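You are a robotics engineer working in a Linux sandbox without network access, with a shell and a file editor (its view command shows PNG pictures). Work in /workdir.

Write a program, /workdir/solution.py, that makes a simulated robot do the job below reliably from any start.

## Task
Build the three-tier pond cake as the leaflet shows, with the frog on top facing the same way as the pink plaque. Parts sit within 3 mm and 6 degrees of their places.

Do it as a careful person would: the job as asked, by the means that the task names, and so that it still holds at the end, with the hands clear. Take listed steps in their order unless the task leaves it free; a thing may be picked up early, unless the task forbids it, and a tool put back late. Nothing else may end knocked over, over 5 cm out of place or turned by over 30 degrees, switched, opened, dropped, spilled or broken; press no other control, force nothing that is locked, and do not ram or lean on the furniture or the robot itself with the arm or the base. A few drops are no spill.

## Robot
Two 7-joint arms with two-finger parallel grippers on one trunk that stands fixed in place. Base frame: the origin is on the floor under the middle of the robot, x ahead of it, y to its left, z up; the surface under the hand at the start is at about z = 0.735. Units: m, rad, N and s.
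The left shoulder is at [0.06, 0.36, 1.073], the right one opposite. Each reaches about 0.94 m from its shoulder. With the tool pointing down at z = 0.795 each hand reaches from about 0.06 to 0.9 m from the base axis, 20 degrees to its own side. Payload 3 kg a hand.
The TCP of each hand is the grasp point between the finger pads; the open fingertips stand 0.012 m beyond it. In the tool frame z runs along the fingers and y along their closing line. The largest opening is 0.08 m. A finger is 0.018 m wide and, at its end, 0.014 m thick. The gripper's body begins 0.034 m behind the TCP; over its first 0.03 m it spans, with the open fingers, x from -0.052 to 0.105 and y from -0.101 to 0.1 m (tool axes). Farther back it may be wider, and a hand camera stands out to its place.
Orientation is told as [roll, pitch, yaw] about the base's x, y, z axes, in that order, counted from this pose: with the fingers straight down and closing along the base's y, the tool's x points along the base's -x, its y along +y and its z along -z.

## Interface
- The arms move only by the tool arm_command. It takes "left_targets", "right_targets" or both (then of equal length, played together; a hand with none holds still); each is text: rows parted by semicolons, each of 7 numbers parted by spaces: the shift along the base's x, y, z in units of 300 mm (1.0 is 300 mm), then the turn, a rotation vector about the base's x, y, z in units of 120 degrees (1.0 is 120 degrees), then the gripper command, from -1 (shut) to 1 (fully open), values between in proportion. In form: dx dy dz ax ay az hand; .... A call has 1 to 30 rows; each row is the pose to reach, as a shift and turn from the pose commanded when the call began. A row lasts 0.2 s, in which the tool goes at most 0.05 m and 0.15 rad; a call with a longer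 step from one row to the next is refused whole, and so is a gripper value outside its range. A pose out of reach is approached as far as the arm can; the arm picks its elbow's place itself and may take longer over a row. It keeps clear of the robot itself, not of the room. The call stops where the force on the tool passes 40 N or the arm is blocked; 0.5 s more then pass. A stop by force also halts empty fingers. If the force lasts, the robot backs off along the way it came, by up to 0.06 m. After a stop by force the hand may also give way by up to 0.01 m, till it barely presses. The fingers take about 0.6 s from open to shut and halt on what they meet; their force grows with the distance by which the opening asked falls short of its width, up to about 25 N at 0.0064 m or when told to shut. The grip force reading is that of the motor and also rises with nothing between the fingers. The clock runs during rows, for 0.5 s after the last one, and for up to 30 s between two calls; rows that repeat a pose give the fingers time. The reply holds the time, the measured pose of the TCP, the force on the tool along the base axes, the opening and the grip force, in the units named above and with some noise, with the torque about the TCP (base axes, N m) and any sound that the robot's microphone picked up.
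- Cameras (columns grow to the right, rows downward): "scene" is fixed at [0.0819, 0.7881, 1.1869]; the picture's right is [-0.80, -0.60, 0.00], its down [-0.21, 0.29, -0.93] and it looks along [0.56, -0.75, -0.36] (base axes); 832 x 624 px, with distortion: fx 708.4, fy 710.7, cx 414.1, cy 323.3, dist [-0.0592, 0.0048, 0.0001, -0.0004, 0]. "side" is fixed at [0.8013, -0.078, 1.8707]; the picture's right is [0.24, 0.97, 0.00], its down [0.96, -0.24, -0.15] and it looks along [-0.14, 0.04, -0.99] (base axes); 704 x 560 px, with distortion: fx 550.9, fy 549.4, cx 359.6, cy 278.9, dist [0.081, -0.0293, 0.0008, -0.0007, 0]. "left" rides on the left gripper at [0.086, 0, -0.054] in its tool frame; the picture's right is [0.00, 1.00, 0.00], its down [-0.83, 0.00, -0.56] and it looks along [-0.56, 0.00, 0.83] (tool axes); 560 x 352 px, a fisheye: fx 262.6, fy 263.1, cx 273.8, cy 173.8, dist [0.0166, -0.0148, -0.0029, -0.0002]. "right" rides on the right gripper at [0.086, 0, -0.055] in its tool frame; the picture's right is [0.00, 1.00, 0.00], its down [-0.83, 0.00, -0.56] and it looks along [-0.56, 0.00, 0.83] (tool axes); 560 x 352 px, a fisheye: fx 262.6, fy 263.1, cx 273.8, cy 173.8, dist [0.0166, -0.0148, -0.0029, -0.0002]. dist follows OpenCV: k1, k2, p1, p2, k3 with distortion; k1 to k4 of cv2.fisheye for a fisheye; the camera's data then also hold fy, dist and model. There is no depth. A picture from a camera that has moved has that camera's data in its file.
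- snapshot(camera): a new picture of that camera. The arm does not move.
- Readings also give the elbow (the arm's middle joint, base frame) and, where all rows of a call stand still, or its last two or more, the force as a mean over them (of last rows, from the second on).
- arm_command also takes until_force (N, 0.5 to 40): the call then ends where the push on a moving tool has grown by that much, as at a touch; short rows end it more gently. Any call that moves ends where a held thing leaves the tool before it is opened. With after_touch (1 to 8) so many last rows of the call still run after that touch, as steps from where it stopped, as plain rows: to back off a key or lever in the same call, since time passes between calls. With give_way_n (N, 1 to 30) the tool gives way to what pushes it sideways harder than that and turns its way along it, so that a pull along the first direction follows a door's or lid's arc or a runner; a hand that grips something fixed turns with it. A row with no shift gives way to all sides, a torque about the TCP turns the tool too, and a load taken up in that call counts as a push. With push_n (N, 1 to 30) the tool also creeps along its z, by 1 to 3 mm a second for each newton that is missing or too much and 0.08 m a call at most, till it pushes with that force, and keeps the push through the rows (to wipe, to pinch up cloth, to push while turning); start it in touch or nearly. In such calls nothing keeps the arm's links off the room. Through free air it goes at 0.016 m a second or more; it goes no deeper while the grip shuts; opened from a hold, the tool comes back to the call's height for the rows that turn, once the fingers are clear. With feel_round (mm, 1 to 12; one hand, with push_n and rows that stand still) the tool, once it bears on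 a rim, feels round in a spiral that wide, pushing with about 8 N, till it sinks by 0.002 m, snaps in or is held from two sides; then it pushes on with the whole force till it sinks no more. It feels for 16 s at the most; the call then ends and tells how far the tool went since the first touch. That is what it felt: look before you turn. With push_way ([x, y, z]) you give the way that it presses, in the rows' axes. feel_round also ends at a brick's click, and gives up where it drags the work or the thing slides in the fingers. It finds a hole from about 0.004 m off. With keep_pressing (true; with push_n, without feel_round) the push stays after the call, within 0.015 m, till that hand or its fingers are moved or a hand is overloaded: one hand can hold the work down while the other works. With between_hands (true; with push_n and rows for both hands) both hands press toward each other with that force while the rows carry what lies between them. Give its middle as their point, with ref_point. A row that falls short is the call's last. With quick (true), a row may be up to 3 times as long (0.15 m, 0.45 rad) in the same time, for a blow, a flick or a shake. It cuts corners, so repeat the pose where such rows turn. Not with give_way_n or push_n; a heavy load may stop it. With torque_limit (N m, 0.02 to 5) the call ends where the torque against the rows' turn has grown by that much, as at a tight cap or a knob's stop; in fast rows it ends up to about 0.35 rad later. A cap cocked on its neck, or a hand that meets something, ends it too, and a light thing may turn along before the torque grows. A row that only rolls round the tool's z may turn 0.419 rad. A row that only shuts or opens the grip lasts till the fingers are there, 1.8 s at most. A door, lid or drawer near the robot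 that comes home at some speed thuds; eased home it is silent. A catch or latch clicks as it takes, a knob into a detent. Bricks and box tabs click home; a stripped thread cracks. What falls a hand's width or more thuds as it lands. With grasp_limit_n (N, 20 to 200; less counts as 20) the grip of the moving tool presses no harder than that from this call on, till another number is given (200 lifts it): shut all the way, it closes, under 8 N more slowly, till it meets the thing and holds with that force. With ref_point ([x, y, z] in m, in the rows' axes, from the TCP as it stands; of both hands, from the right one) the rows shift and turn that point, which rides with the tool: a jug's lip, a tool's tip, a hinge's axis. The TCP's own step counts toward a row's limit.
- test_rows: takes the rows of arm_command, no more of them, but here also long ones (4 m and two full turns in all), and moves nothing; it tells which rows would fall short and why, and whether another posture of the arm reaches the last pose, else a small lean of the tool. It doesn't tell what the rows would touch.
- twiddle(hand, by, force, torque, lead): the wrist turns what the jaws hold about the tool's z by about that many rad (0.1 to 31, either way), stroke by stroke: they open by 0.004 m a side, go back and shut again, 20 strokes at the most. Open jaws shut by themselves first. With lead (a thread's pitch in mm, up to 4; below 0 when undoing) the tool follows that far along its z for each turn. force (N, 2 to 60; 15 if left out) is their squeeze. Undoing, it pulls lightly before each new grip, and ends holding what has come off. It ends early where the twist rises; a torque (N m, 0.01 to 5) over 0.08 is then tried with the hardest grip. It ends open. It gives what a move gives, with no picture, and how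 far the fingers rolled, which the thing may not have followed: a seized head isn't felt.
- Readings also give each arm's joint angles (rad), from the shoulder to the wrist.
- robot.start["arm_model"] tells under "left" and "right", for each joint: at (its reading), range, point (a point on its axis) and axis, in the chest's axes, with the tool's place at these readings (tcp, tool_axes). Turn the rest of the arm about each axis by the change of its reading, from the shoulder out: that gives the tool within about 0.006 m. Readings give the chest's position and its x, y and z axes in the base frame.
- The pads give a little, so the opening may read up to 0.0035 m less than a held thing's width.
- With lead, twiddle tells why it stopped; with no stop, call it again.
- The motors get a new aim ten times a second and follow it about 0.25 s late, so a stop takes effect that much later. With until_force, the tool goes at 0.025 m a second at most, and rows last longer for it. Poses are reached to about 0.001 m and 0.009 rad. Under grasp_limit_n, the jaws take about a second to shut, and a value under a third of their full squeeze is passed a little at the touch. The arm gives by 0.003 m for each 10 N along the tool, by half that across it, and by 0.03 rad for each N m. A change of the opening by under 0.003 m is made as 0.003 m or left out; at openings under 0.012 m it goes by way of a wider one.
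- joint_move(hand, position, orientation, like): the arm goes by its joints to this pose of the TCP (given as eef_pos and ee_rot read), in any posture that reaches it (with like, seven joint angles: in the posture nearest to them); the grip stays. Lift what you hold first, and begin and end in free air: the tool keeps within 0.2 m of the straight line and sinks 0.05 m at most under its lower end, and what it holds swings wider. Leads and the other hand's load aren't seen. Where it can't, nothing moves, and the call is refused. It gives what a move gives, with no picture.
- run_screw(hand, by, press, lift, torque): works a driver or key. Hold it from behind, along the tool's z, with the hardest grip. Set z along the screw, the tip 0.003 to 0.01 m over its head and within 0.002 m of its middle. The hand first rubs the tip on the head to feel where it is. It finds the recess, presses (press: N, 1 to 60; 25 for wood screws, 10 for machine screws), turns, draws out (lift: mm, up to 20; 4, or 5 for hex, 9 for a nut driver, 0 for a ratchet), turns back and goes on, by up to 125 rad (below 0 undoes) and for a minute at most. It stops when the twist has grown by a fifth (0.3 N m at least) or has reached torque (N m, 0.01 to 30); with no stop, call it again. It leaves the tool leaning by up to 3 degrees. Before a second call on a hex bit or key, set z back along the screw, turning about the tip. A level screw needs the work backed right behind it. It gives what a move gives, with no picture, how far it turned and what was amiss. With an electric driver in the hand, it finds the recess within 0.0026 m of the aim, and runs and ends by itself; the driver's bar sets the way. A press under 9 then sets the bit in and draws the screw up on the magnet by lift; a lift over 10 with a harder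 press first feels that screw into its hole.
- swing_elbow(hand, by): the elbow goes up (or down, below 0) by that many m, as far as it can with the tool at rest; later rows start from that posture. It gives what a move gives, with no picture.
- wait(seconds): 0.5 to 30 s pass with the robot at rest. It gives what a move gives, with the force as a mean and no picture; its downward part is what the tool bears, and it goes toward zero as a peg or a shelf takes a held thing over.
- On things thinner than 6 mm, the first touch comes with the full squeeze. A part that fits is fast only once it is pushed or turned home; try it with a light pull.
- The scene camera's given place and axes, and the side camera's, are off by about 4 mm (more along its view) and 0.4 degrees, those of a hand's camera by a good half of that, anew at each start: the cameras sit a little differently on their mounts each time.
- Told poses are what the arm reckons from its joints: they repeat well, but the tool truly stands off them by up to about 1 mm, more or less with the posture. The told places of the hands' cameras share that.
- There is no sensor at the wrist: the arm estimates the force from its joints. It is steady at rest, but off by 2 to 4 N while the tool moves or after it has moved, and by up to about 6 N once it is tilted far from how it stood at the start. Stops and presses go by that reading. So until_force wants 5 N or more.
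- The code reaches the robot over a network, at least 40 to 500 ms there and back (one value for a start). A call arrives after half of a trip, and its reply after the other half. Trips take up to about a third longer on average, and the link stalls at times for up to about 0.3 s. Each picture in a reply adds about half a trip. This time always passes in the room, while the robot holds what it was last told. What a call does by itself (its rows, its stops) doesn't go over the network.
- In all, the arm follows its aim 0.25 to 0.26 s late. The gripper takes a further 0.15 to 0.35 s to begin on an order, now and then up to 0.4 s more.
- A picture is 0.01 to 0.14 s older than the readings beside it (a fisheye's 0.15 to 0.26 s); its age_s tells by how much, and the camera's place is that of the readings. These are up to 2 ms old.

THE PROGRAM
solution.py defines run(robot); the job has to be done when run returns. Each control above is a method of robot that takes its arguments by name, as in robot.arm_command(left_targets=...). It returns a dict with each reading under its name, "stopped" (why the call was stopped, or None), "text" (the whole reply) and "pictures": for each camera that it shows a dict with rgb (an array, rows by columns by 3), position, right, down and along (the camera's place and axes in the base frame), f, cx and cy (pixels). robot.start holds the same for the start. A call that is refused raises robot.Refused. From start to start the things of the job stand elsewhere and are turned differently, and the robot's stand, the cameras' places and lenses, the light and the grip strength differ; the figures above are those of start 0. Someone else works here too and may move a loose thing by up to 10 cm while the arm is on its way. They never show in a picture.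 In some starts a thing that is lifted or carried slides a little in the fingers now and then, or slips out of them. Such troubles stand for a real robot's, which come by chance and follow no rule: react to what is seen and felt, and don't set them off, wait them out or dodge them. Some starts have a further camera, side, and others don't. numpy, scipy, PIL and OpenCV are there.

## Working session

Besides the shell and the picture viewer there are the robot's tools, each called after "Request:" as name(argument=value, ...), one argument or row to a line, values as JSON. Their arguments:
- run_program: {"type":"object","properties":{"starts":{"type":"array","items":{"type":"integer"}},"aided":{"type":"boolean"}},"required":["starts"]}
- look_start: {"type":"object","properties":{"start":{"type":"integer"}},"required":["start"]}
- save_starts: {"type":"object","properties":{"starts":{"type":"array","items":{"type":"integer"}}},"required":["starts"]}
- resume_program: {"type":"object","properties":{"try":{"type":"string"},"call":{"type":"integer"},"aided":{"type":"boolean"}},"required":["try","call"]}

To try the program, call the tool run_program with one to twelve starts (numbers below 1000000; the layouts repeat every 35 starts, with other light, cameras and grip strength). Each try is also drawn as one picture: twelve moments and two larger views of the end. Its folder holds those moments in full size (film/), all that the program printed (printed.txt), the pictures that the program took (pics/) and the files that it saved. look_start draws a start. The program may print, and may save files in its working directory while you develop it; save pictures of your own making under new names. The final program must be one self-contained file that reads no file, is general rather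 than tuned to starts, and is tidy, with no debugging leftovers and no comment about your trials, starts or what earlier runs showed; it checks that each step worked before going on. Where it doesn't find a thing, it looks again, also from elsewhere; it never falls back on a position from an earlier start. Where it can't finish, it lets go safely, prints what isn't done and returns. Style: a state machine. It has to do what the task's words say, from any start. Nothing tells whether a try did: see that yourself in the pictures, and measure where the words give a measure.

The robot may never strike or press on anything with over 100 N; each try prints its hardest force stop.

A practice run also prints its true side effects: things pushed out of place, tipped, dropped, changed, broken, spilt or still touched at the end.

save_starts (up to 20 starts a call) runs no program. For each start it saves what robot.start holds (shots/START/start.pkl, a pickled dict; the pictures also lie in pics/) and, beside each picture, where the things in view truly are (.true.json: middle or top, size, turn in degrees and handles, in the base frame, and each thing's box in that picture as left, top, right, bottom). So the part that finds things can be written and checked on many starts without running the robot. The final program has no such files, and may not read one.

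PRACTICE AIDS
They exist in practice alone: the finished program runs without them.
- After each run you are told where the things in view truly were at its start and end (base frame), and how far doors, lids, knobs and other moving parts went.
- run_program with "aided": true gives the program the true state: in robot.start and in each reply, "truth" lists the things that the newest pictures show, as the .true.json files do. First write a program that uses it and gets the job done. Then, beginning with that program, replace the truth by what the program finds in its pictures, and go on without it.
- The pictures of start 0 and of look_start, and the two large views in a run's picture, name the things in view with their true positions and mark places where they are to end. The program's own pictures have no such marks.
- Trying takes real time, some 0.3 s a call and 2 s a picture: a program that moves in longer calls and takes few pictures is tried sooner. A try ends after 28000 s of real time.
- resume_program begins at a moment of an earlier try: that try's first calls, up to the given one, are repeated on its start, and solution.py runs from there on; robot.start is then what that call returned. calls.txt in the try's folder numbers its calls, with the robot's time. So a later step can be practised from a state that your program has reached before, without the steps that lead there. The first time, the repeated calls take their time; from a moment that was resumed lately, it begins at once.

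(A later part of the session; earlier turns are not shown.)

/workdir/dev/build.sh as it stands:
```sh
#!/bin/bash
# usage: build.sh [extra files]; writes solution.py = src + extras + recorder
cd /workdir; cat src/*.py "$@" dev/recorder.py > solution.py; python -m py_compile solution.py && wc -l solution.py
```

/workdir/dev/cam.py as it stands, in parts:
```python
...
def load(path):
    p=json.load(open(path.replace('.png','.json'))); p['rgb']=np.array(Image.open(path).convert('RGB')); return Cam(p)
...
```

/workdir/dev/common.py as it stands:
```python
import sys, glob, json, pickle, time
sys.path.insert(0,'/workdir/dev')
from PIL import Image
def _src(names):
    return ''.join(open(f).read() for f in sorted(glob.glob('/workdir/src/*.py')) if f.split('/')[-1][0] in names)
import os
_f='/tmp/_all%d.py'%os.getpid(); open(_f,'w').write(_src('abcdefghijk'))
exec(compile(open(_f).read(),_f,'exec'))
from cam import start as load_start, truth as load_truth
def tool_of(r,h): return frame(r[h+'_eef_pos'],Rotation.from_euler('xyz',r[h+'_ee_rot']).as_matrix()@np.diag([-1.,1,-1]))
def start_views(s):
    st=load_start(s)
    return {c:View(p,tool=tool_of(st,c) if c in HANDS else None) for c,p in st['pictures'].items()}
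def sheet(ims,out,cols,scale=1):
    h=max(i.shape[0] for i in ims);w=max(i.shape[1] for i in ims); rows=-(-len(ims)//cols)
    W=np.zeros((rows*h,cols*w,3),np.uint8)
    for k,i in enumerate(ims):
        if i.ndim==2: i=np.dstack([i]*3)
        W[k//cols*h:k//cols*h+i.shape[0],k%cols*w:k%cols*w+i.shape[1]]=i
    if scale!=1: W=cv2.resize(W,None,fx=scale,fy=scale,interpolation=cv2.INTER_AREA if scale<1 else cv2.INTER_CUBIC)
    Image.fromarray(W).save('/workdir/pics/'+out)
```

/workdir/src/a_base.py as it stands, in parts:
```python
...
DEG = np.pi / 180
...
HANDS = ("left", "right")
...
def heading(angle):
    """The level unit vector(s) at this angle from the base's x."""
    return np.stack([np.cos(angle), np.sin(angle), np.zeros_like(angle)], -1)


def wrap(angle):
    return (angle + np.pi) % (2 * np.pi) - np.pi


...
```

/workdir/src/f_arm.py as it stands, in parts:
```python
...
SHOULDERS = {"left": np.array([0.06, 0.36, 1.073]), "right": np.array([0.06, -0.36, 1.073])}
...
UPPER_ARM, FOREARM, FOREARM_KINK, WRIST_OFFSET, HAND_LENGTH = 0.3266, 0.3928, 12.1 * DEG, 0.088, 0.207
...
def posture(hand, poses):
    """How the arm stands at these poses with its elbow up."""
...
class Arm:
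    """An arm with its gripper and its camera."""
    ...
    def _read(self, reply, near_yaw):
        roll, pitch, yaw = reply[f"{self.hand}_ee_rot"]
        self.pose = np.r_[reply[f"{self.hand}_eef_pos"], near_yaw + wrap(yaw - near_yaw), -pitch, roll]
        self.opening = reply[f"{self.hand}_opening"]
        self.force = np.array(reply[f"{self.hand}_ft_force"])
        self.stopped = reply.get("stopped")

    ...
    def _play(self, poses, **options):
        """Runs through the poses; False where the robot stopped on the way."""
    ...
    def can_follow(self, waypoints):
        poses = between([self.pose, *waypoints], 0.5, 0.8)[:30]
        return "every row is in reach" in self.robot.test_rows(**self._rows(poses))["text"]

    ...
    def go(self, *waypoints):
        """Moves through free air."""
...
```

Request:
run_program(
  starts=[2,26],
  aided=true,
)

```text
start 2: the program crashed; ended at 65 s after 36 calls; force stops 0; side effects: none; picture: runs/009_start2/film.png
truly, at the start (base frame, m): large show cake middle [0.569, 0.025, 0.771], turned -87.0 degrees; cake pillar middle [0.521, 0.382, 0.765], turned 123.0 degrees; cake pillar middle [0.69, 0.277, 0.765], turned -103.0 degrees; cake pillar middle [0.407, 0.308, 0.765], turned -160.0 degrees; cake pillar middle [0.4, 0.242, 0.765], turned -100.0 degrees; middle cake tier middle [0.57, 0.251, 0.787], turned 94.0 degrees; small cake tier middle [0.761, 0.207, 0.76], turned 25.0 degrees; lily pad middle [0.408, 0.398, 0.742], turned 122.0 degrees; sugar frog middle [0.431, -0.348, 0.754], turned 123.0 degrees; white sugar lily middle [0.459, -0.463, 0.753], turned -31.0 degrees; pink sugar lily middle [0.413, -0.287, 0.755], turned 177.0 degrees; yellow sugar lily middle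 [0.432, -0.166, 0.755], turned 160.0 degrees; white sugar lily middle [0.732, -0.342, 0.753], turned 166.0 degrees; yellow sugar lily middle [0.747, 0.1, 0.755], turned -88.0 degrees; white sugar lily middle [0.476, -0.216, 0.753], turned 26.0 degrees; pink sugar lily middle [0.397, -0.229, 0.755], turned 57.0 degrees
truly, at the end (base frame, m): large show cake middle [0.569, 0.025, 0.771], turned -87.0 degrees; cake pillar middle [0.521, 0.382, 0.765], turned 123.0 degrees; cake pillar middle [0.69, 0.277, 0.765], turned -103.0 degrees; cake pillar middle [0.407, 0.308, 0.765], turned -160.0 degrees; cake pillar middle [0.4, 0.242, 0.765], turned -100.0 degrees; middle cake tier middle [0.57, 0.251, 0.787], turned 94.0 degrees; small cake tier middle [0.761, 0.207, 0.76], turned 25.0 degrees; lily pad middle [0.408, 0.398, 0.742], turned 122.0 degrees; sugar frog middle [0.431, -0.348, 0.754], turned 123.0 degrees; white sugar lily middle [0.459, -0.463, 0.753], turned -31.0 degrees; pink sugar lily middle [0.413, -0.287, 0.755], turned 177.0 degrees; yellow sugar lily middle [0.432, -0.166, 0.755], turned 160.0 degrees; white sugar lily middle [0.732, -0.342, 0.753], turned 166.0 degrees; yellow sugar lily middle [0.747, 0.1, 0.755], turned -88.0 degrees; white sugar lily middle [0.476, -0.216, 0.753], turned 26.0 degrees; pink sugar lily middle [0.397, -0.229, 0.755], turned 57.0 degrees
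calls 37 wall 69 in calls 69
Traceback (most recent call last):
  File "solution.py", line 447, in run
    _run(rec)
    ~~~~^^^^^
  File "solution.py", line 383, in run
    hop(a, PARK[h])
    ~~~^^^^^^^^^^^^
  File "solution.py", line 371, in hop
    a.go(raised(a.pose, max(0, z - a.pose[2])), raised(pose, z - pose[2]), pose)
    ~~~~^^^^^^^^^^^^^^^^^^^^^^^^^^^^^^^^^^^^^^^^^^^^^^^^^^^^^^^^^^^^^^^^^^^^^^^^
  File "solution.py", line 321, in go
    raise Trouble(f"the {self.hand} arm was stopped: {self.stopped}")
<run_path>.Trouble: the right arm was stopped: stopped in row 14 (right hand): the arm was blocked (forearm on something outside); the commanded pose is now the measured one

start 26: the program crashed; ended at 63 s after 39 calls; force stops 0; side effects: none; picture: runs/009_start26/film.png
truly, at the start (base frame, m): large show cake middle [0.735, 0.02, 0.771], turned -90.0 degrees; cake pillar middle [0.562, 0.157, 0.765], turned 48.0 degrees; cake pillar middle [0.72, 0.224, 0.765], turned -144.0 degrees; cake pillar middle [0.664, 0.283, 0.765], turned 58.0 degrees; cake pillar middle [0.653, 0.449, 0.745], turned 169.0 degrees; middle cake tier middle [0.895, 0.277, 0.787], turned -26.0 degrees; small cake tier middle [0.812, 0.415, 0.76], turned 3.0 degrees; lily pad middle [0.539, 0.368, 0.742], turned -4.0 degrees; sugar frog middle [0.531, -0.178, 0.754], turned -54.0 degrees; white sugar lily middle [0.566, 0.058, 0.753], turned 21.0 degrees; pink sugar lily middle [0.576, -0.253, 0.755], turned 58.0 degrees; yellow sugar lily middle [0.591, -0.322, 0.755], turned -141.0 degrees; white sugar lily middle [0.545, -0.006, 0.753], turned -74.0 degrees; yellow sugar lily middle [0.78, -0.427, 0.755], turned -120.0 degrees; white sugar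 lily middle [0.664, -0.466, 0.753], turned 7.0 degrees; pink sugar lily middle [0.85, -0.322, 0.755], turned -82.0 degrees
truly, at the end (base frame, m): large show cake middle [0.735, 0.02, 0.771], turned -90.0 degrees; cake pillar middle [0.562, 0.157, 0.765], turned 48.0 degrees; cake pillar middle [0.72, 0.224, 0.765], turned -144.0 degrees; cake pillar middle [0.664, 0.283, 0.765], turned 58.0 degrees; cake pillar middle [0.653, 0.449, 0.745], turned 169.0 degrees; middle cake tier middle [0.895, 0.277, 0.787], turned -26.0 degrees; small cake tier middle [0.812, 0.415, 0.76], turned 3.0 degrees; lily pad middle [0.539, 0.368, 0.742], turned -4.0 degrees; sugar frog middle [0.531, -0.178, 0.754], turned -54.0 degrees; white sugar lily middle [0.566, 0.058, 0.753], turned 21.0 degrees; pink sugar lily middle [0.576, -0.253, 0.755], turned 58.0 degrees; yellow sugar lily middle [0.591, -0.322, 0.755], turned -141.0 degrees; white sugar lily middle [0.545, -0.006, 0.753], turned -74.0 degrees; yellow sugar lily middle [0.78, -0.427, 0.755], turned -120.0 degrees; white sugar lily middle [0.664, -0.466, 0.753], turned 7.0 degrees; pink sugar lily middle [0.85, -0.322, 0.755], turned -82.0 degrees
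calls 40 wall 69 in calls 69
Traceback (most recent call last):
  File "solution.py", line 447, in run
    _run(rec)
    ~~~~^^^^^
  File "solution.py", line 383, in run
    hop(a, PARK[h])
    ~~~^^^^^^^^^^^^
  File "solution.py", line 371, in hop
    a.go(raised(a.pose, max(0, z - a.pose[2])), raised(pose, z - pose[2]), pose)
    ~~~~^^^^^^^^^^^^^^^^^^^^^^^^^^^^^^^^^^^^^^^^^^^^^^^^^^^^^^^^^^^^^^^^^^^^^^^^
  File "solution.py", line 324, in go
    raise Trouble(f"the {self.hand} arm fell short")
<run_path>.Trouble: the right arm fell short
```

```bash
cd /workdir/dev; cat > joints.py <<'EOF'
from common import *
np.set_printoptions(precision=2,suppress=True,linewidth=200)
for run in sys.argv[1:]:
    L=pickle.load(open(glob.glob(f'../runs/{run}/**/log.pkl',recursive=True)[0],'rb'))
    print(run)
    for i,(name,kw,r,tag) in enumerate(L):
        if name not in('arm_command','joint_move','swing_elbow'): continue
        h=kw.get('hand') or ('left' if 'left_targets' in kw else 'right')
        e=r[h+'_ee_rot']; p=np.r_[r[h+'_eef_pos'],e[2],-e[1],e[0]]
        P=posture(h,p)
        print(i,h[0],p,'q',np.array(r[h+'_joint angles']),'elbow',np.array(r[h+'_elbow']),P.elbow,'bend %.2f twist %.2f str %.3f'%(P.bend,P.twist,P.stretch),'n',kw.get(h+'_targets','').count(';')+1,'t %.1f wall %.1f'%(r['t'],r['wall'][1]),r['stopped'] or '')
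    print('snap wall',np.mean([r['wall'][1] for n,_,r,_ in L if n=='snapshot']))
EOF
python joints.py 009_start2 009_start26; ls ../runs/009_start2 ../runs/009_start2/pics | head -30
```

```text
009_start2
1 l [ 0.42  0.24  1.12  0.    0.   -0.  ] q [ 0.27 -0.56  0.04  2.49  0.02  1.21  0.3 ] elbow [-0.04  0.38  1.39] [-0.03  0.39  1.38] bend 1.21 twist 0.32 str 0.386 n 8 t 2.3 wall 1.5 
3 r [ 0.42 -0.24  1.12  0.    0.    0.  ] q [ 0.12 -0.57  0.18  2.49  0.1   1.21  0.23] elbow [-0.04 -0.36  1.38] [-0.03 -0.39  1.38] bend 1.21 twist 0.32 str 0.386 n 7 t 4.8 wall 1.6 
5 l [ 0.33  0.38  1.12  0.    0.   -0.  ] q [ 0.13 -0.97 -0.15  2.73 -0.13  1.38  0.06] elbow [-0.15  0.4   1.32] [-0.15  0.34  1.32] bend 1.37 twist -0.07 str 0.312 n 5 t 6.9 wall 1.8 
6 r [ 0.33 -0.34  1.12  0.    0.    0.  ] q [ 0.05 -0.95  0.01  2.73  0.01  1.37  0.06] elbow [-0.15 -0.37  1.32] [-0.15 -0.37  1.32] bend 1.37 twist 0.07 str 0.313 n 4 t 8.4 wall 1.0 
7 l [ 0.43  0.43  0.95  0.   -0.01  0.01] q [ 0.14 -0.34 -0.34  2.77 -0.18  0.71 -0.04] elbow [0.03 0.39 1.4 ] [0.04 0.36 1.4 ] bend 0.70 twist -0.17 str 0.299 n 6 t 10.4 wall 1.2 
9 l [ 0.67  0.42  0.95  0.   -0.01 -0.  ] q [ 0.18  0.35 -0.3   1.95  0.13  0.87 -0.2 ] elbow [0.24 0.35 1.34] [0.24 0.38 1.34] bend 0.87 twist -0.11 str 0.533 n 7 t 12.8 wall 1.3 
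11 l [ 0.67  0.15  0.95 -0.    0.01 -0.  ] q [ 0.5   0.41 -0.2   1.83  0.1   0.9   0.26] elbow [0.24 0.28 1.33] [0.25 0.3  1.33] bend 0.89 twist 0.32 str 0.559 n 7 t 15.4 wall 1.5 
13 l [ 0.43  0.16  0.95 -0.    0.    0.  ] q [ 0.62 -0.18 -0.11  2.63 -0.03  0.7   0.53] elbow [0.08 0.35 1.4 ] [0.08 0.35 1.4 ] bend 0.70 twist 0.51 str 0.344 n 7 t 17.8 wall 1.8 
15 l [ 0.57  0.02  0.9  -2.24 -0.    0.  ] q [ 0.63  0.4  -0.04  1.99  0.01  0.75 -1.66] elbow [0.22 0.25 1.33] [0.22 0.25 1.33] bend 0.75 twist -1.65 str 0.522 n 21 t 23.1 wall 3.0 
17 l [ 0.57  0.02  0.9  -0.67  0.   -0.  ] q [ 0.8   0.42 -0.23  1.97  0.14  0.76 -0.18] elbow [0.22 0.23 1.33] [0.23 0.25 1.33] bend 0.76 twist -0.09 str 0.528 n 17 t 27.6 wall 2.7 
19 l [ 0.57  0.03  0.9   0.72 -0.   -0.  ] q [ 0.96  0.44 -0.41  1.98  0.25  0.77  1.13] elbow [0.2  0.21 1.33] [0.23 0.25 1.33] bend 0.75 twist 1.29 str 0.524 n 16 t 31.9 wall 3.0 
21 l [ 0.33  0.38  1.12 -0.   -0.    0.  ] q [ 0.71 -1.15 -0.56  2.69 -0.5   1.55  0.48] elbow [-0.11  0.56  1.27] [-0.15  0.34  1.32] bend 1.37 twist -0.07 str 0.313 n 17 t 36.4 wall 2.7 
22 r [ 0.43 -0.33  0.95  0.   -0.   -0.  ] q [ 0.04 -0.34  0.02  2.79  0.01  0.7   0.06] elbow [ 0.03 -0.36  1.4 ] [ 0.03 -0.36  1.4 ] bend 0.70 twist 0.07 str 0.294 n 6 t 38.4 wall 1.5 
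24 r [ 0.67 -0.34  0.95  0.   -0.   -0.  ] q [ 0.03  0.33  0.01  1.96 -0.01  0.86  0.04] elbow [ 0.24 -0.35  1.35] [ 0.24 -0.35  1.35] bend 0.86 twist 0.04 str 0.530 n 7 t 40.9 wall 1.5 
26 r [ 0.67 -0.11  0.95 -0.    0.01  0.  ] q [ 0.3   0.46  0.11  1.75 -0.07  0.93  0.44] elbow [ 0.26 -0.29  1.32] [ 0.26 -0.28  1.32] bend 0.93 twist 0.40 str 0.577 n 7 t 43.5 wall 1.7 
28 r [ 0.43 -0.11  0.95 -0.    0.   -0.  ] q [ 0.39 -0.11  0.21  2.54  0.03  0.7   0.59] elbow [ 0.09 -0.33  1.4 ] [ 0.1  -0.33  1.4 ] bend 0.70 twist 0.61 str 0.369 n 7 t 46.0 wall 1.8 
30 r [ 0.57  0.03  0.9   2.25 -0.    0.01] q [ 0.34  0.5   0.35  1.86 -0.22  0.83 -1.45] elbow [ 0.26 -0.26  1.31] [ 0.23 -0.23  1.32] bend 0.81 twist -1.59 str 0.553 n 21 t 51.4 wall 3.7 
32 r [ 0.57  0.03  0.9   0.67 -0.01 -0.  ] q [ 0.53  0.49  0.13  1.84 -0.09  0.82  0.03] elbow [ 0.25 -0.24  1.31] [ 0.24 -0.23  1.31] bend 0.82 twist -0.02 str 0.558 n 17 t 55.9 wall 3.5 
34 r [ 0.57  0.02  0.9  -0.72 -0.    0.  ] q [ 0.72  0.48 -0.09  1.86  0.06  0.81  1.32] elbow [ 0.23 -0.22  1.32] [ 0.24 -0.23  1.32] bend 0.80 twist 1.36 str 0.553 n 16 t 60.2 wall 3.2 
36 r [ 0.41 -0.22  1.12 -0.22  0.    0.  ] q [ 0.56 -0.59 -0.16  2.51 -0.1   1.21  0.68] elbow [-0.02 -0.43  1.38] [-0.04 -0.4   1.38] bend 1.21 twist 0.60 str 0.379 n 17 t 64.7 wall 3.8 stopped in row 14 (right hand): the arm was blocked (forearm on something outside); the commanded pose is now the measured one
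snap wall 1.55706787109375
009_start26
1 l [ 0.42  0.24  1.12  0.   -0.    0.  ] q [ 0.25 -0.56  0.06  2.49  0.04  1.21  0.29] elbow [-0.04  0.38  1.39] [-0.03  0.39  1.38] bend 1.21 twist 0.32 str 0.387 n 7 t 2.1 wall 1.5 
3 r [ 0.42 -0.24  1.12  0.    0.    0.  ] q [ 0.19 -0.56  0.12  2.49  0.07  1.21  0.26] elbow [-0.04 -0.37  1.38] [-0.03 -0.39  1.38] bend 1.21 twist 0.32 str 0.386 n 5 t 3.8 wall 1.0 
5 l [ 0.33  0.38  1.12  0.   -0.   -0.  ] q [ 0.11 -0.96 -0.14  2.73 -0.11  1.38  0.05] elbow [-0.15  0.39  1.32] [-0.15  0.34  1.32] bend 1.37 twist -0.07 str 0.313 n 5 t 5.4 wall 1.1 
6 r [ 0.33 -0.34  1.12  0.   -0.    0.  ] q [ 0.11 -0.95 -0.03  2.73 -0.03  1.37  0.1 ] elbow [-0.15 -0.39  1.32] [-0.15 -0.37  1.32] bend 1.37 twist 0.07 str 0.313 n 4 t 6.8 wall 1.8 
7 l [ 0.59  0.42  0.95  0.   -0.    0.  ] q [ 0.15  0.14 -0.26  2.24  0.05  0.78 -0.15] elbow [0.18 0.36 1.38] [0.18 0.37 1.38] bend 0.77 twist -0.11 str 0.459 n 9 t 9.2 wall 1.7 
9 l [ 0.84  0.42  0.95  0.   -0.    0.  ] q [ 0.03  0.92 -0.19  0.99  0.15  1.25 -0.14] elbow [0.36 0.37 1.2 ] [0.36 0.38 1.2 ] bend 1.25 twist -0.08 str 0.695 n 7 t 11.2 wall 1.2 
11 l [ 0.8   0.15  0.95 -0.   -0.    0.  ] q [ 0.37  0.89 -0.17  1.03  0.14  1.23  0.22] elbow [0.34 0.27 1.21] [0.35 0.28 1.21] bend 1.23 twist 0.27 str 0.691 n 8 t 13.4 wall 1.3 
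13 l [ 0.6   0.15  0.95  0.    0.01 -0.  ] q [ 0.54  0.23 -0.17  2.11  0.05  0.8   0.34] elbow [0.2  0.29 1.36] [0.2  0.3  1.36] bend 0.80 twist 0.38 str 0.492 n 6 t 15.3 wall 1.2 
15 l [ 0.73  0.02  0.9  -2.24 -0.    0.  ] q [ 0.36  0.85  0.17  1.23 -0.15  1.07 -1.7 ] elbow [0.33 0.24 1.22] [0.32 0.23 1.22] bend 1.07 twist -1.77 str 0.668 n 21 t 20.2 wall 3.2 
17 l [ 0.74  0.02  0.9  -0.67 -0.    0.  ] q [ 0.53  0.87 -0.09  1.18  0.07  1.1  -0.24] elbow [0.32 0.22 1.21] [0.32 0.23 1.21] bend 1.10 twist -0.20 str 0.675 n 17 t 24.2 wall 2.4 
19 l [ 0.74  0.02  0.9   0.72 -0.   -0.  ] q [ 0.65  0.87 -0.28  1.21  0.24  1.09  1.07] elbow [0.31 0.2  1.22] [0.32 0.23 1.22] bend 1.08 twist 1.18 str 0.671 n 16 t 28.1 wall 2.9 
21 l [ 0.33  0.38  1.12  0.   -0.   -0.  ] q [ 0.52 -1.06 -0.44  2.71 -0.38  1.46  0.33] elbow [-0.13  0.51  1.29] [-0.15  0.34  1.32] bend 1.37 twist -0.08 str 0.313 n 20 t 33.0 wall 3.1 
22 r [ 0.59 -0.34  0.95  0.   -0.    0.  ] q [ 0.11  0.13 -0.07  2.25  0.01  0.77  0.03] elbow [ 0.18 -0.35  1.38] [ 0.18 -0.36  1.38] bend 0.77 twist 0.04 str 0.456 n 8 t 35.1 wall 1.5 
24 r [ 0.84 -0.34  0.95  0.   -0.    0.  ] q [ 0.06  0.89 -0.06  1.02  0.05  1.23  0.01] elbow [ 0.36 -0.35  1.21] [ 0.36 -0.35  1.21] bend 1.23 twist 0.03 str 0.693 n 7 t 37.3 wall 1.5 
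26 r [ 0.79 -0.11  0.95  0.   -0.    0.  ] q [ 0.34  0.9  -0.02  1.    0.01  1.24  0.32] elbow [ 0.34 -0.26  1.2 ] [ 0.34 -0.26  1.21] bend 1.24 twist 0.33 str 0.693 n 7 t 39.4 wall 1.5 
28 r [ 0.59 -0.11  0.95  0.    0.    0.  ] q [ 0.42  0.27  0.01  2.05 -0.01  0.83  0.44] elbow [ 0.21 -0.29  1.36] [ 0.21 -0.29  1.36] bend 0.83 twist 0.44 str 0.509 n 6 t 41.2 wall 1.4 
30 r [ 0.73  0.03  0.9   2.25 -0.01 -0.  ] q [ 0.33  0.96  0.33  1.07 -0.3   1.15 -1.6 ] elbow [ 0.34 -0.24  1.19] [ 0.32 -0.21  1.2 ] bend 1.13 twist -1.72 str 0.686 n 21 t 46.1 wall 3.2 
32 r [0.74 0.02 0.9  0.68 0.01 0.  ] q [ 0.45  0.96  0.1   1.02 -0.09  1.16 -0.13] elbow [ 0.33 -0.22  1.19] [ 0.33 -0.21  1.19] bend 1.15 twist -0.16 str 0.692 n 17 t 50.1 wall 3.2 
34 r [ 0.74  0.02  0.9  -0.72 -0.    0.  ] q [ 0.56  0.95 -0.1   1.04  0.09  1.15  1.19] elbow [ 0.32 -0.2   1.19] [ 0.33 -0.21  1.19] bend 1.15 twist 1.23 str 0.690 n 16 t 54.0 wall 2.5 
36 r [ 0.74  0.02  1.08 -0.72 -0.    0.  ] q [ 0.53  1.02 -0.1   0.47  0.09  1.66  1.21] elbow [ 0.33 -0.21  1.17] [ 0.33 -0.21  1.17] bend 1.64 twist 1.23 str 0.719 n 20 t 55.8 wall 1.7 
37 r [ 0.4  -0.28  1.11 -0.12  0.   -0.  ] q [ 0.41 -0.67 -0.15  2.58 -0.1   1.22  0.45] elbow [-0.06 -0.42  1.37] [-0.06 -0.39  1.37] bend 1.21 twist 0.35 str 0.357 n 13 t 60.1 wall 4.3 stopped in row 13 (right hand): the arm was blocked; the commanded pose is now the measured one
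38 r [ 0.37 -0.3   1.11 -0.08 -0.   -0.01] q [ 0.34 -0.77 -0.13  2.64 -0.1   1.26  0.36] elbow [-0.09 -0.42  1.36] [-0.09 -0.39  1.36] bend 1.26 twist 0.27 str 0.339 n 3 t 62.0 wall 1.5 stopped in row 3 (right hand): the arm was blocked; the commanded pose is now the measured one
39 r [ 0.35 -0.32  1.11 -0.04  0.01 -0.01] q [ 0.32 -0.87 -0.15  2.69 -0.13  1.31  0.3 ] elbow [-0.12 -0.43  1.34] [-0.12 -0.39  1.34] bend 1.30 twist 0.18 str 0.324 n 2 t 63.0 wall 1.8 stopped in row 2 (right hand): the arm was blocked; the commanded pose is now the measured one
snap wall 1.4221450835466385
../runs/009_start2:
calls.txt
film
film.png
log.pkl
pics
printed.txt
solution.py

../runs/009_start2/pics:
000_left.json
000_left.png
000_right.json
000_right.png
000_scene.json
000_scene.png
000_side.json
000_side.png
002_left.json
002_left.png
004_right.json
004_right.png
010_left.json
010_left.png
012_left.json
012_left.png
014_left.json
014_left.png
017_left.json
017_left.png
```

View /workdir/runs/009_start2/film.png

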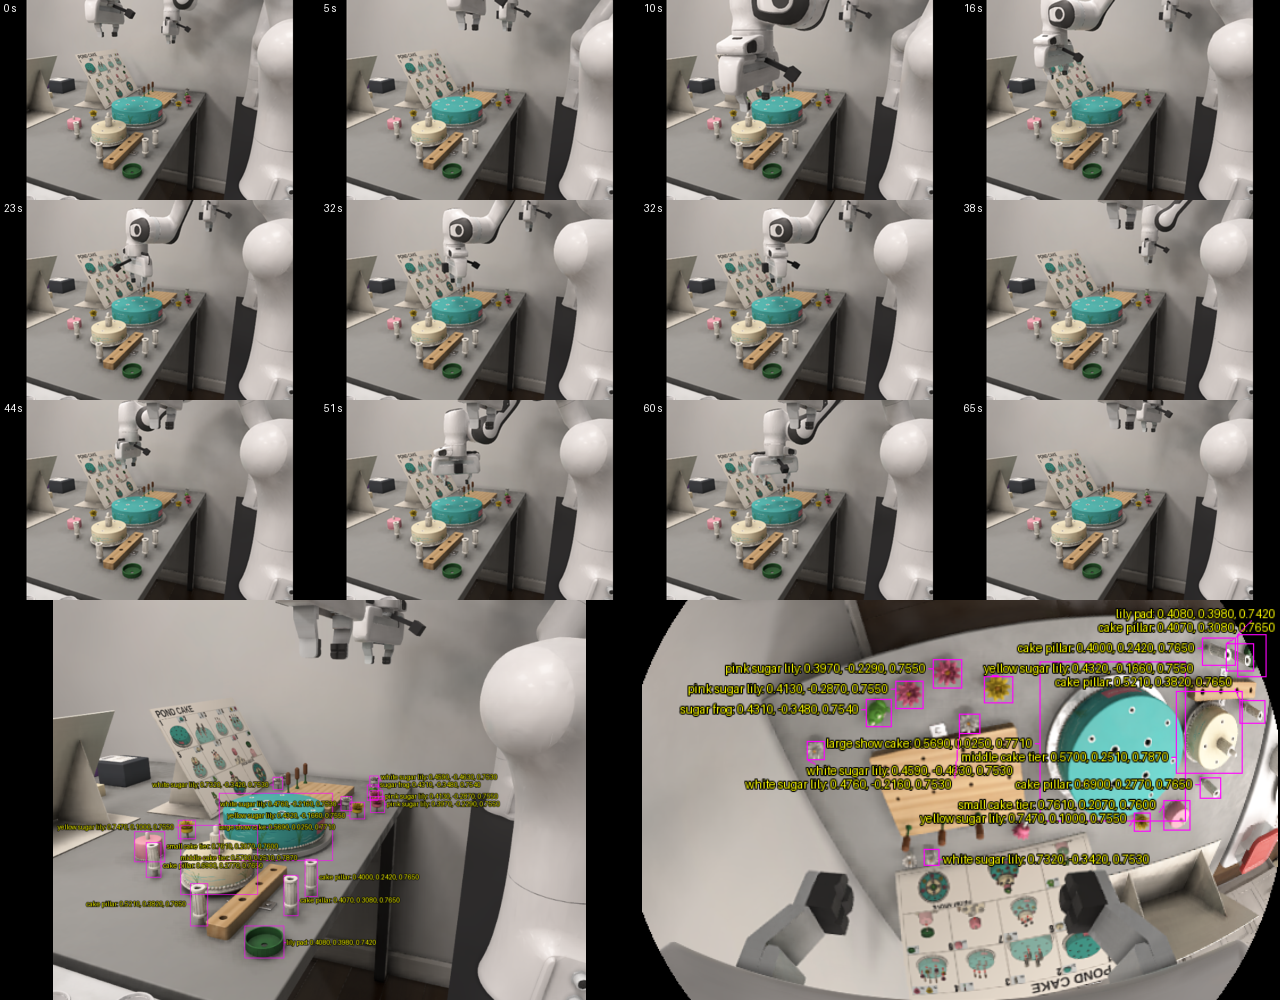

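```bash
cd /workdir; head -14 runs/009_start2/calls.txt | cut -c1-150; cat > dev/exp_elbow.py <<'EOF'


def run(robot):
    arms = {h: Arm(robot, h) for h in HANDS}
    def P(*v): return np.array(list(v) + [0.0] * (6 - len(v)))
    a = arms["left"]
    def show(n, r):
        a._read(r, a.pose[3])
        print(n, r["t"], np.round(a.pose, 3), r["left_joint angles"], r["left_elbow"], np.round(posture("left", a.pose).elbow, 3), r["stopped"], r["text"].split("\n")[0][:200], r["text"].split("\n")[-1][:200])
    def like(pose):
        p = posture("left", pose); s = SHOULDERS["left"]
        line = p.wrist - s; az = np.arctan2(line[1], line[0]); e = p.elbow - s
        q2 = np.arctan2(e @ heading(az), e[2]) - 14.6 * DEG
        q4 = np.pi - np.arccos((UPPER_ARM**2 + FOREARM**2 - p.stretch**2) / (2 * UPPER_ARM * FOREARM)) + 26.7 * DEG
        return [float(v) for v in (-az, q2, 0, q4, 0, p.bend, p.twist)]
    def jm(pose, lk=None):
        lk = like(pose) if lk is None else lk
        print("like", np.round(lk, 2))
        try: r = robot.joint_move(hand="left", position=[float(v) for v in pose[:3]], orientation=[float(pose[5]), float(-pose[4]), float(wrap(pose[3]))], like=lk)
        except robot.Refused as e: print("refused", e); return
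        a.pose[3] = pose[3]; show("joint", r)
    a.go(P(0.57, 0.03, 1.0, -2.2)); a.go(P(0.57, 0.03, 1.0, 0.7)); a.go(P(0.40, 0.36, 1.1))
    show("before", robot.wait(seconds=0.5))
    show("swing", robot.swing_elbow(hand="left", by=0.1))
    show("swing", robot.swing_elbow(hand="left", by=0.1))
    a.go(P(0.57, 0.03, 1.0, -2.2)); a.go(P(0.57, 0.03, 1.0, 0.7)); a.go(P(0.40, 0.36, 1.1))
    show("before", robot.wait(seconds=0.5))
    jm(a.pose.copy())
    jm(P(0.57, 0.03, 1.0, -2.8))
    jm(P(0.57, 0.35, 1.0, 1.5))
    lk = like(a.pose); lk[0] += 0.2; lk[2] -= 0.2
    jm(a.pose.copy(), lk)
    jm(P(0.57, 0.2, 1.0, 0))
    # pure roll
    rows = np.array([P(0.57, 0.2, 1.0, -0.4 * k) for k in range(1, 8)]); rows[:, :3] = a.pose[:3]; rows[:, 4:] = a.pose[4:]; rows[:, 3] += a.pose[3]
    try: a._play(rows)
    except robot.Refused as e: print(e)
    show("roll", robot.wait(seconds=0.5))
    for pose in (P(0.57, 0.2, 1.0, -2.8, -1.0), P(0.57, 0.2, 1.0, -1.5, -1.0), P(0.57, 0.2, 1.0, -1.5, 0.75), P(0.57, 0.2, 1.0, -0.3, 0.75), P(0.57, 0.2, 1.0, -0.3, -0.8), P(0.57, 0.2, 1.0, 0, 0)):
        p = posture("left", pose); print("pred", np.round([p.bend, p.twist, p.stretch], 2), a.can_follow([pose]))
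        try: a.go(pose)
        except Trouble as e: print(e)
        show("tilt", robot.wait(seconds=0.5))
EOF
dev/build.sh dev/exp_elbow.py
```

```text
1 2.3 s arm_command
2 2.5 s snapshot
3 4.8 s arm_command
4 5.0 s snapshot
5 6.9 s arm_command
6 8.4 s arm_command
7 10.4 s arm_command
8 10.6 s snapshot
9 12.8 s arm_command
10 13.1 s snapshot
11 15.4 s arm_command
12 15.6 s snapshot
13 17.8 s arm_command
14 18.1 s snapshot
428 solution.py
```

Request:
run_program(
  starts=[0],
)

```text
start 0: the program ran to its end; ended at 77 s after 36 calls; force stops 0; side effects: none; picture: runs/010_start0/film.png
truly, at the start (base frame, m): large show cake middle [0.685, 0.02, 0.771], turned -90.0 degrees; cake pillar middle [0.826, 0.407, 0.765], turned 55.0 degrees; cake pillar middle [0.91, 0.291, 0.765], turned 166.0 degrees; cake pillar middle [0.497, 0.27, 0.765], turned 54.0 degrees; cake pillar middle [0.541, 0.418, 0.765], turned 71.0 degrees; middle cake tier middle [0.726, 0.274, 0.787], turned -89.0 degrees; small cake tier middle [0.875, 0.168, 0.76], turned 46.0 degrees; lily pad middle [0.66, 0.436, 0.742], turned -27.0 degrees; sugar frog middle [0.54, -0.346, 0.754], turned -70.0 degrees; white sugar lily middle [0.822, -0.387, 0.753], turned -168.0 degrees; pink sugar lily middle [0.505, 0.1, 0.755], turned -91.0 degrees; yellow sugar lily middle [0.478, -0.034, 0.755], turned 38.0 degrees; white sugar lily middle [0.675, -0.135, 0.753], turned 15.0 degrees; yellow sugar lily middle [0.528, -0.259, 0.755], turned 44.0 degrees; white sugar lily middle [0.501, 0.183, 0.753], turned 33.0 degrees; pink sugar lily middle [0.511, -0.097, 0.755], turned -45.0 degrees
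truly, at the end (base frame, m): large show cake middle [0.685, 0.02, 0.771], turned -90.0 degrees; cake pillar middle [0.826, 0.407, 0.765], turned 55.0 degrees; cake pillar middle [0.91, 0.291, 0.765], turned 166.0 degrees; cake pillar middle [0.497, 0.27, 0.765], turned 54.0 degrees; cake pillar middle [0.541, 0.418, 0.765], turned 71.0 degrees; middle cake tier middle [0.726, 0.274, 0.787], turned -89.0 degrees; small cake tier middle [0.875, 0.168, 0.76], turned 46.0 degrees; lily pad middle [0.66, 0.436, 0.742], turned -27.0 degrees; sugar frog middle [0.54, -0.346, 0.754], turned -70.0 degrees; white sugar lily middle [0.822, -0.387, 0.753], turned -168.0 degrees; pink sugar lily middle [0.505, 0.1, 0.755], turned -91.0 degrees; yellow sugar lily middle [0.478, -0.034, 0.755], turned 38.0 degrees; white sugar lily middle [0.675, -0.135, 0.753], turned 15.0 degrees; yellow sugar lily middle [0.528, -0.259, 0.755], turned 44.0 degrees; white sugar lily middle [0.501, 0.183, 0.753], turned 33.0 degrees; pink sugar lily middle [0.511, -0.097, 0.755], turned -45.0 degrees
0.135, 0.36, 1.3912] [0.135 0.359 1.391] None t: 41.0 chest axes: [[1.0, 0.0, -0.0001], [0.0, 1.0, 0.0], [0.0001, 0.0, 1.0]]
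like [ 0.22 -0.02 -0.2   2.29  0.    0.87  1.51]
joint 41.9 [ 0.57   0.35   1.     1.495 -0.004 -0.004] [0.178, -0.024, -0.159, 2.293, 0.0, 0.869, 1.515] [0.135, 0.36, 1.3912] [0.135 0.359 1.391] None t: 41.9 chest axes: [[1.0, 0.0, 0.0], [0.0, 1.0, 0.0], [0.0, 0.0, 1.0]]
like [0.3  0.04 0.   2.21 0.   0.89 0.3 ]
joint 44.5 [ 0.57   0.2    1.     0.002 -0.     0.003] [0.305, 0.045, 0.0, 2.206, -0.005, 0.892, 0.311] [0.1519, 0.3309, 1.385] [0.152 0.331 1.385] None t: 44.5 chest axes: [[1.0, -0.0001, 0.0], [0.0001, 1.0, 0.0], [0.0, 0.0, 1.0]]
roll 47.8 [ 5.700e-01  2.000e-01  1.000e+00 -2.798e+00 -2.000e-03  0.000e+00] [0.23, 0.044, 0.075, 2.21, -0.005, 0.887, -2.489] [0.152, 0.3318, 1.385] [0.152 0.331 1.385] None t: 47.8 chest axes: [[1.0, 0.0, 0.0], [0.0, 1.0, 0.0], [0.0, 0.0, 1.0]]
pred [ 0.61 -0.88  0.39] True
tilt 51.7 [ 5.700e-01  2.000e-01  9.990e-01 -2.798e+00 -9.950e-01 -2.000e-03] [0.194, -0.056, 0.195, 2.477, -1.758, 0.6, -0.881] [0.1189, 0.3319, 1.3929] [0.12  0.335 1.393] None t: 51.7 chest axes: [[1.0, 0.0, 0.0], [0.0, 1.0, 0.0], [0.0, 0.0, 1.0]]
pred [ 1.65 -0.69  0.56] True
tilt 56.0 [ 0.569  0.2    1.001 -1.512 -0.999 -0.005] [0.346, 0.4, 0.264, 1.822, -0.81, 1.703, -0.654] [0.237, 0.2729, 1.333] [0.223 0.253 1.335] None t: 56.0 chest axes: [[1.0, 0.0, 0.0], [0.0, 1.0, 0.0], [0.0, 0.0, 1.0]]
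pred [ 0.92 -2.05  0.44] True
tilt 60.8 [ 0.571  0.2    1.    -1.497  0.745 -0.004] [-0.075, 0.04, 0.206, 2.297, 0.979, 0.916, -2.04] [0.155, 0.35, 1.385] [0.154 0.348 1.386] None t: 60.8 chest axes: [[1.0, 0.0, 0.0], [0.0, 1.0, 0.0], [0.0, 0.0, 1.0]]
pred [ 0.16 -0.02  0.48] True
tilt 65.3 [ 0.57   0.2    1.    -0.298  0.745 -0.007] [0.417, 0.054, 0.031, 2.238, 2.419, -0.147, -2.314] [0.1501, 0.317, 1.3841] [0.16  0.328 1.382] None t: 65.3 chest axes: [[1.0, 0.0, 0.0], [0.0, 1.0, 0.0], [0.0, 0.0, 1.0]]
pred [1.93 0.   0.64] False
tilt 73.3 [ 0.57   0.201  1.    -0.301 -0.796  0.   ] [1.052, 0.888, -1.098, 1.415, 0.483, 2.053, -0.428] [0.2569, 0.163, 1.2431] [0.287 0.289 1.297] None t: 73.3 chest axes: [[1.0, 0.0, 0.0], [0.0, 1.0, 0.0], [0.0, 0.0, 1.0]]
pred [0.89 0.3  0.47] True
tilt 77.0 [ 0.57   0.2    1.     0.    -0.003  0.   ] [1.731, 0.696, -1.573, 2.152, 0.785, 1.14, -0.239] [0.1091, 0.147, 1.3149] [0.153 0.331 1.385] None t: 77.0 chest axes: [[1.0, 0.0, 0.0], [0.0, 1.0, 0.0], [0.0, 0.0, 1.0]]
calls 37 wall 77 in calls 77
```

```bash
cd /workdir; cut -c1-230 runs/010_start0/printed.txt | head -14
```

```text
before 13.5 [ 0.4    0.36   1.1    0.    -0.002  0.002] [0.405, -0.726, -0.347, 2.62, -0.244, 1.23, 0.223] [-0.0694, 0.4461, 1.361] [-0.075  0.36   1.37 ] None t: 13.5 chest axes: [[1.0, 0.0, 0.0], [0.0, 1.0, 0.0], [0.0, 0.0, 1.0]
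swing 14.7 [ 0.4    0.36   1.1    0.    -0.002  0.002] [0.234, -0.696, -0.202, 2.625, -0.14, 1.21, 0.127] [-0.073, 0.409, 1.367] [-0.075  0.36   1.37 ] None t: 14.7 chest axes: [[1.0, 0.0, -0.0001], [0.0, 1.0, -0.0001], [0.0001, 0
swing 15.7 [ 0.4    0.36   1.1    0.    -0.002  0.002] [0.234, -0.698, -0.202, 2.625, -0.141, 1.21, 0.129] [-0.073, 0.409, 1.367] [-0.075  0.36   1.37 ] None t: 15.7 chest axes: [[1.0, 0.0, 0.0], [0.0, 1.0, 0.0], [0.0, 0.0, 1.0]]
before 29.1 [ 0.4    0.36   1.1    0.003 -0.002  0.007] [0.719, -0.836, -0.597, 2.604, -0.452, 1.311, 0.421] [-0.0511, 0.519, 1.3359] [-0.075  0.36   1.37 ] None t: 29.1 chest axes: [[1.0, 0.0, 0.0], [0.0, 1.0, 0.0], [0.0, 0.0, 1.
like [ 0.   -0.68  0.    2.63  0.    1.2   0.01]
joint 31.2 [ 0.4    0.36   1.1    0.003 -0.005  0.005] [0.002, -0.679, 0.002, 2.625, -0.005, 1.201, 0.007] [-0.0738, 0.3599, 1.371] [-0.074  0.36   1.371] None t: 31.2 chest axes: [[1.0, 0.0, 0.0], [0.0, 1.0, 0.0], [0.0, 0.0, 1.0]
like [ 0.57  0.25  0.    1.93  0.    0.96 -2.23]
joint 35.1 [ 5.700e-01  3.000e-02  1.000e+00 -2.796e+00  1.000e-03 -2.000e-03] [0.55, 0.248, 0.026, 1.93, -0.01, 0.963, -2.215] [0.193, 0.2761, 1.359] [0.192 0.274 1.359] None t: 35.1 chest axes: [[1.0, -0.0001, 0.0], [0.0001, 1.0
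like [ 0.02 -0.02  0.    2.29  0.    0.87  1.52]
joint 41.0 [ 0.57   0.35   1.     1.497 -0.004 -0.004] [0.178, -0.024, -0.159, 2.293, 0.0, 0.869, 1.517] [0.135, 0.36, 1.3912] [0.135 0.359 1.391] None t: 41.0 chest axes: [[1.0, 0.0, -0.0001], [0.0, 1.0, 0.0], [0.0001, 0.0, 1.0]]
like [ 0.22 -0.02 -0.2   2.29  0.    0.87  1.51]
joint 41.9 [ 0.57   0.35   1.     1.495 -0.004 -0.004] [0.178, -0.024, -0.159, 2.293, 0.0, 0.869, 1.515] [0.135, 0.36, 1.3912] [0.135 0.359 1.391] None t: 41.9 chest axes: [[1.0, 0.0, 0.0], [0.0, 1.0, 0.0], [0.0, 0.0, 1.0]]
like [0.3  0.04 0.   2.21 0.   0.89 0.3 ]
joint 44.5 [ 0.57   0.2    1.     0.002 -0.     0.003] [0.305, 0.045, 0.0, 2.206, -0.005, 0.892, 0.311] [0.1519, 0.3309, 1.385] [0.152 0.331 1.385] None t: 44.5 chest axes: [[1.0, -0.0001, 0.0], [0.0001, 1.0, 0.0], [0.0, 0.0, 1.0]
```

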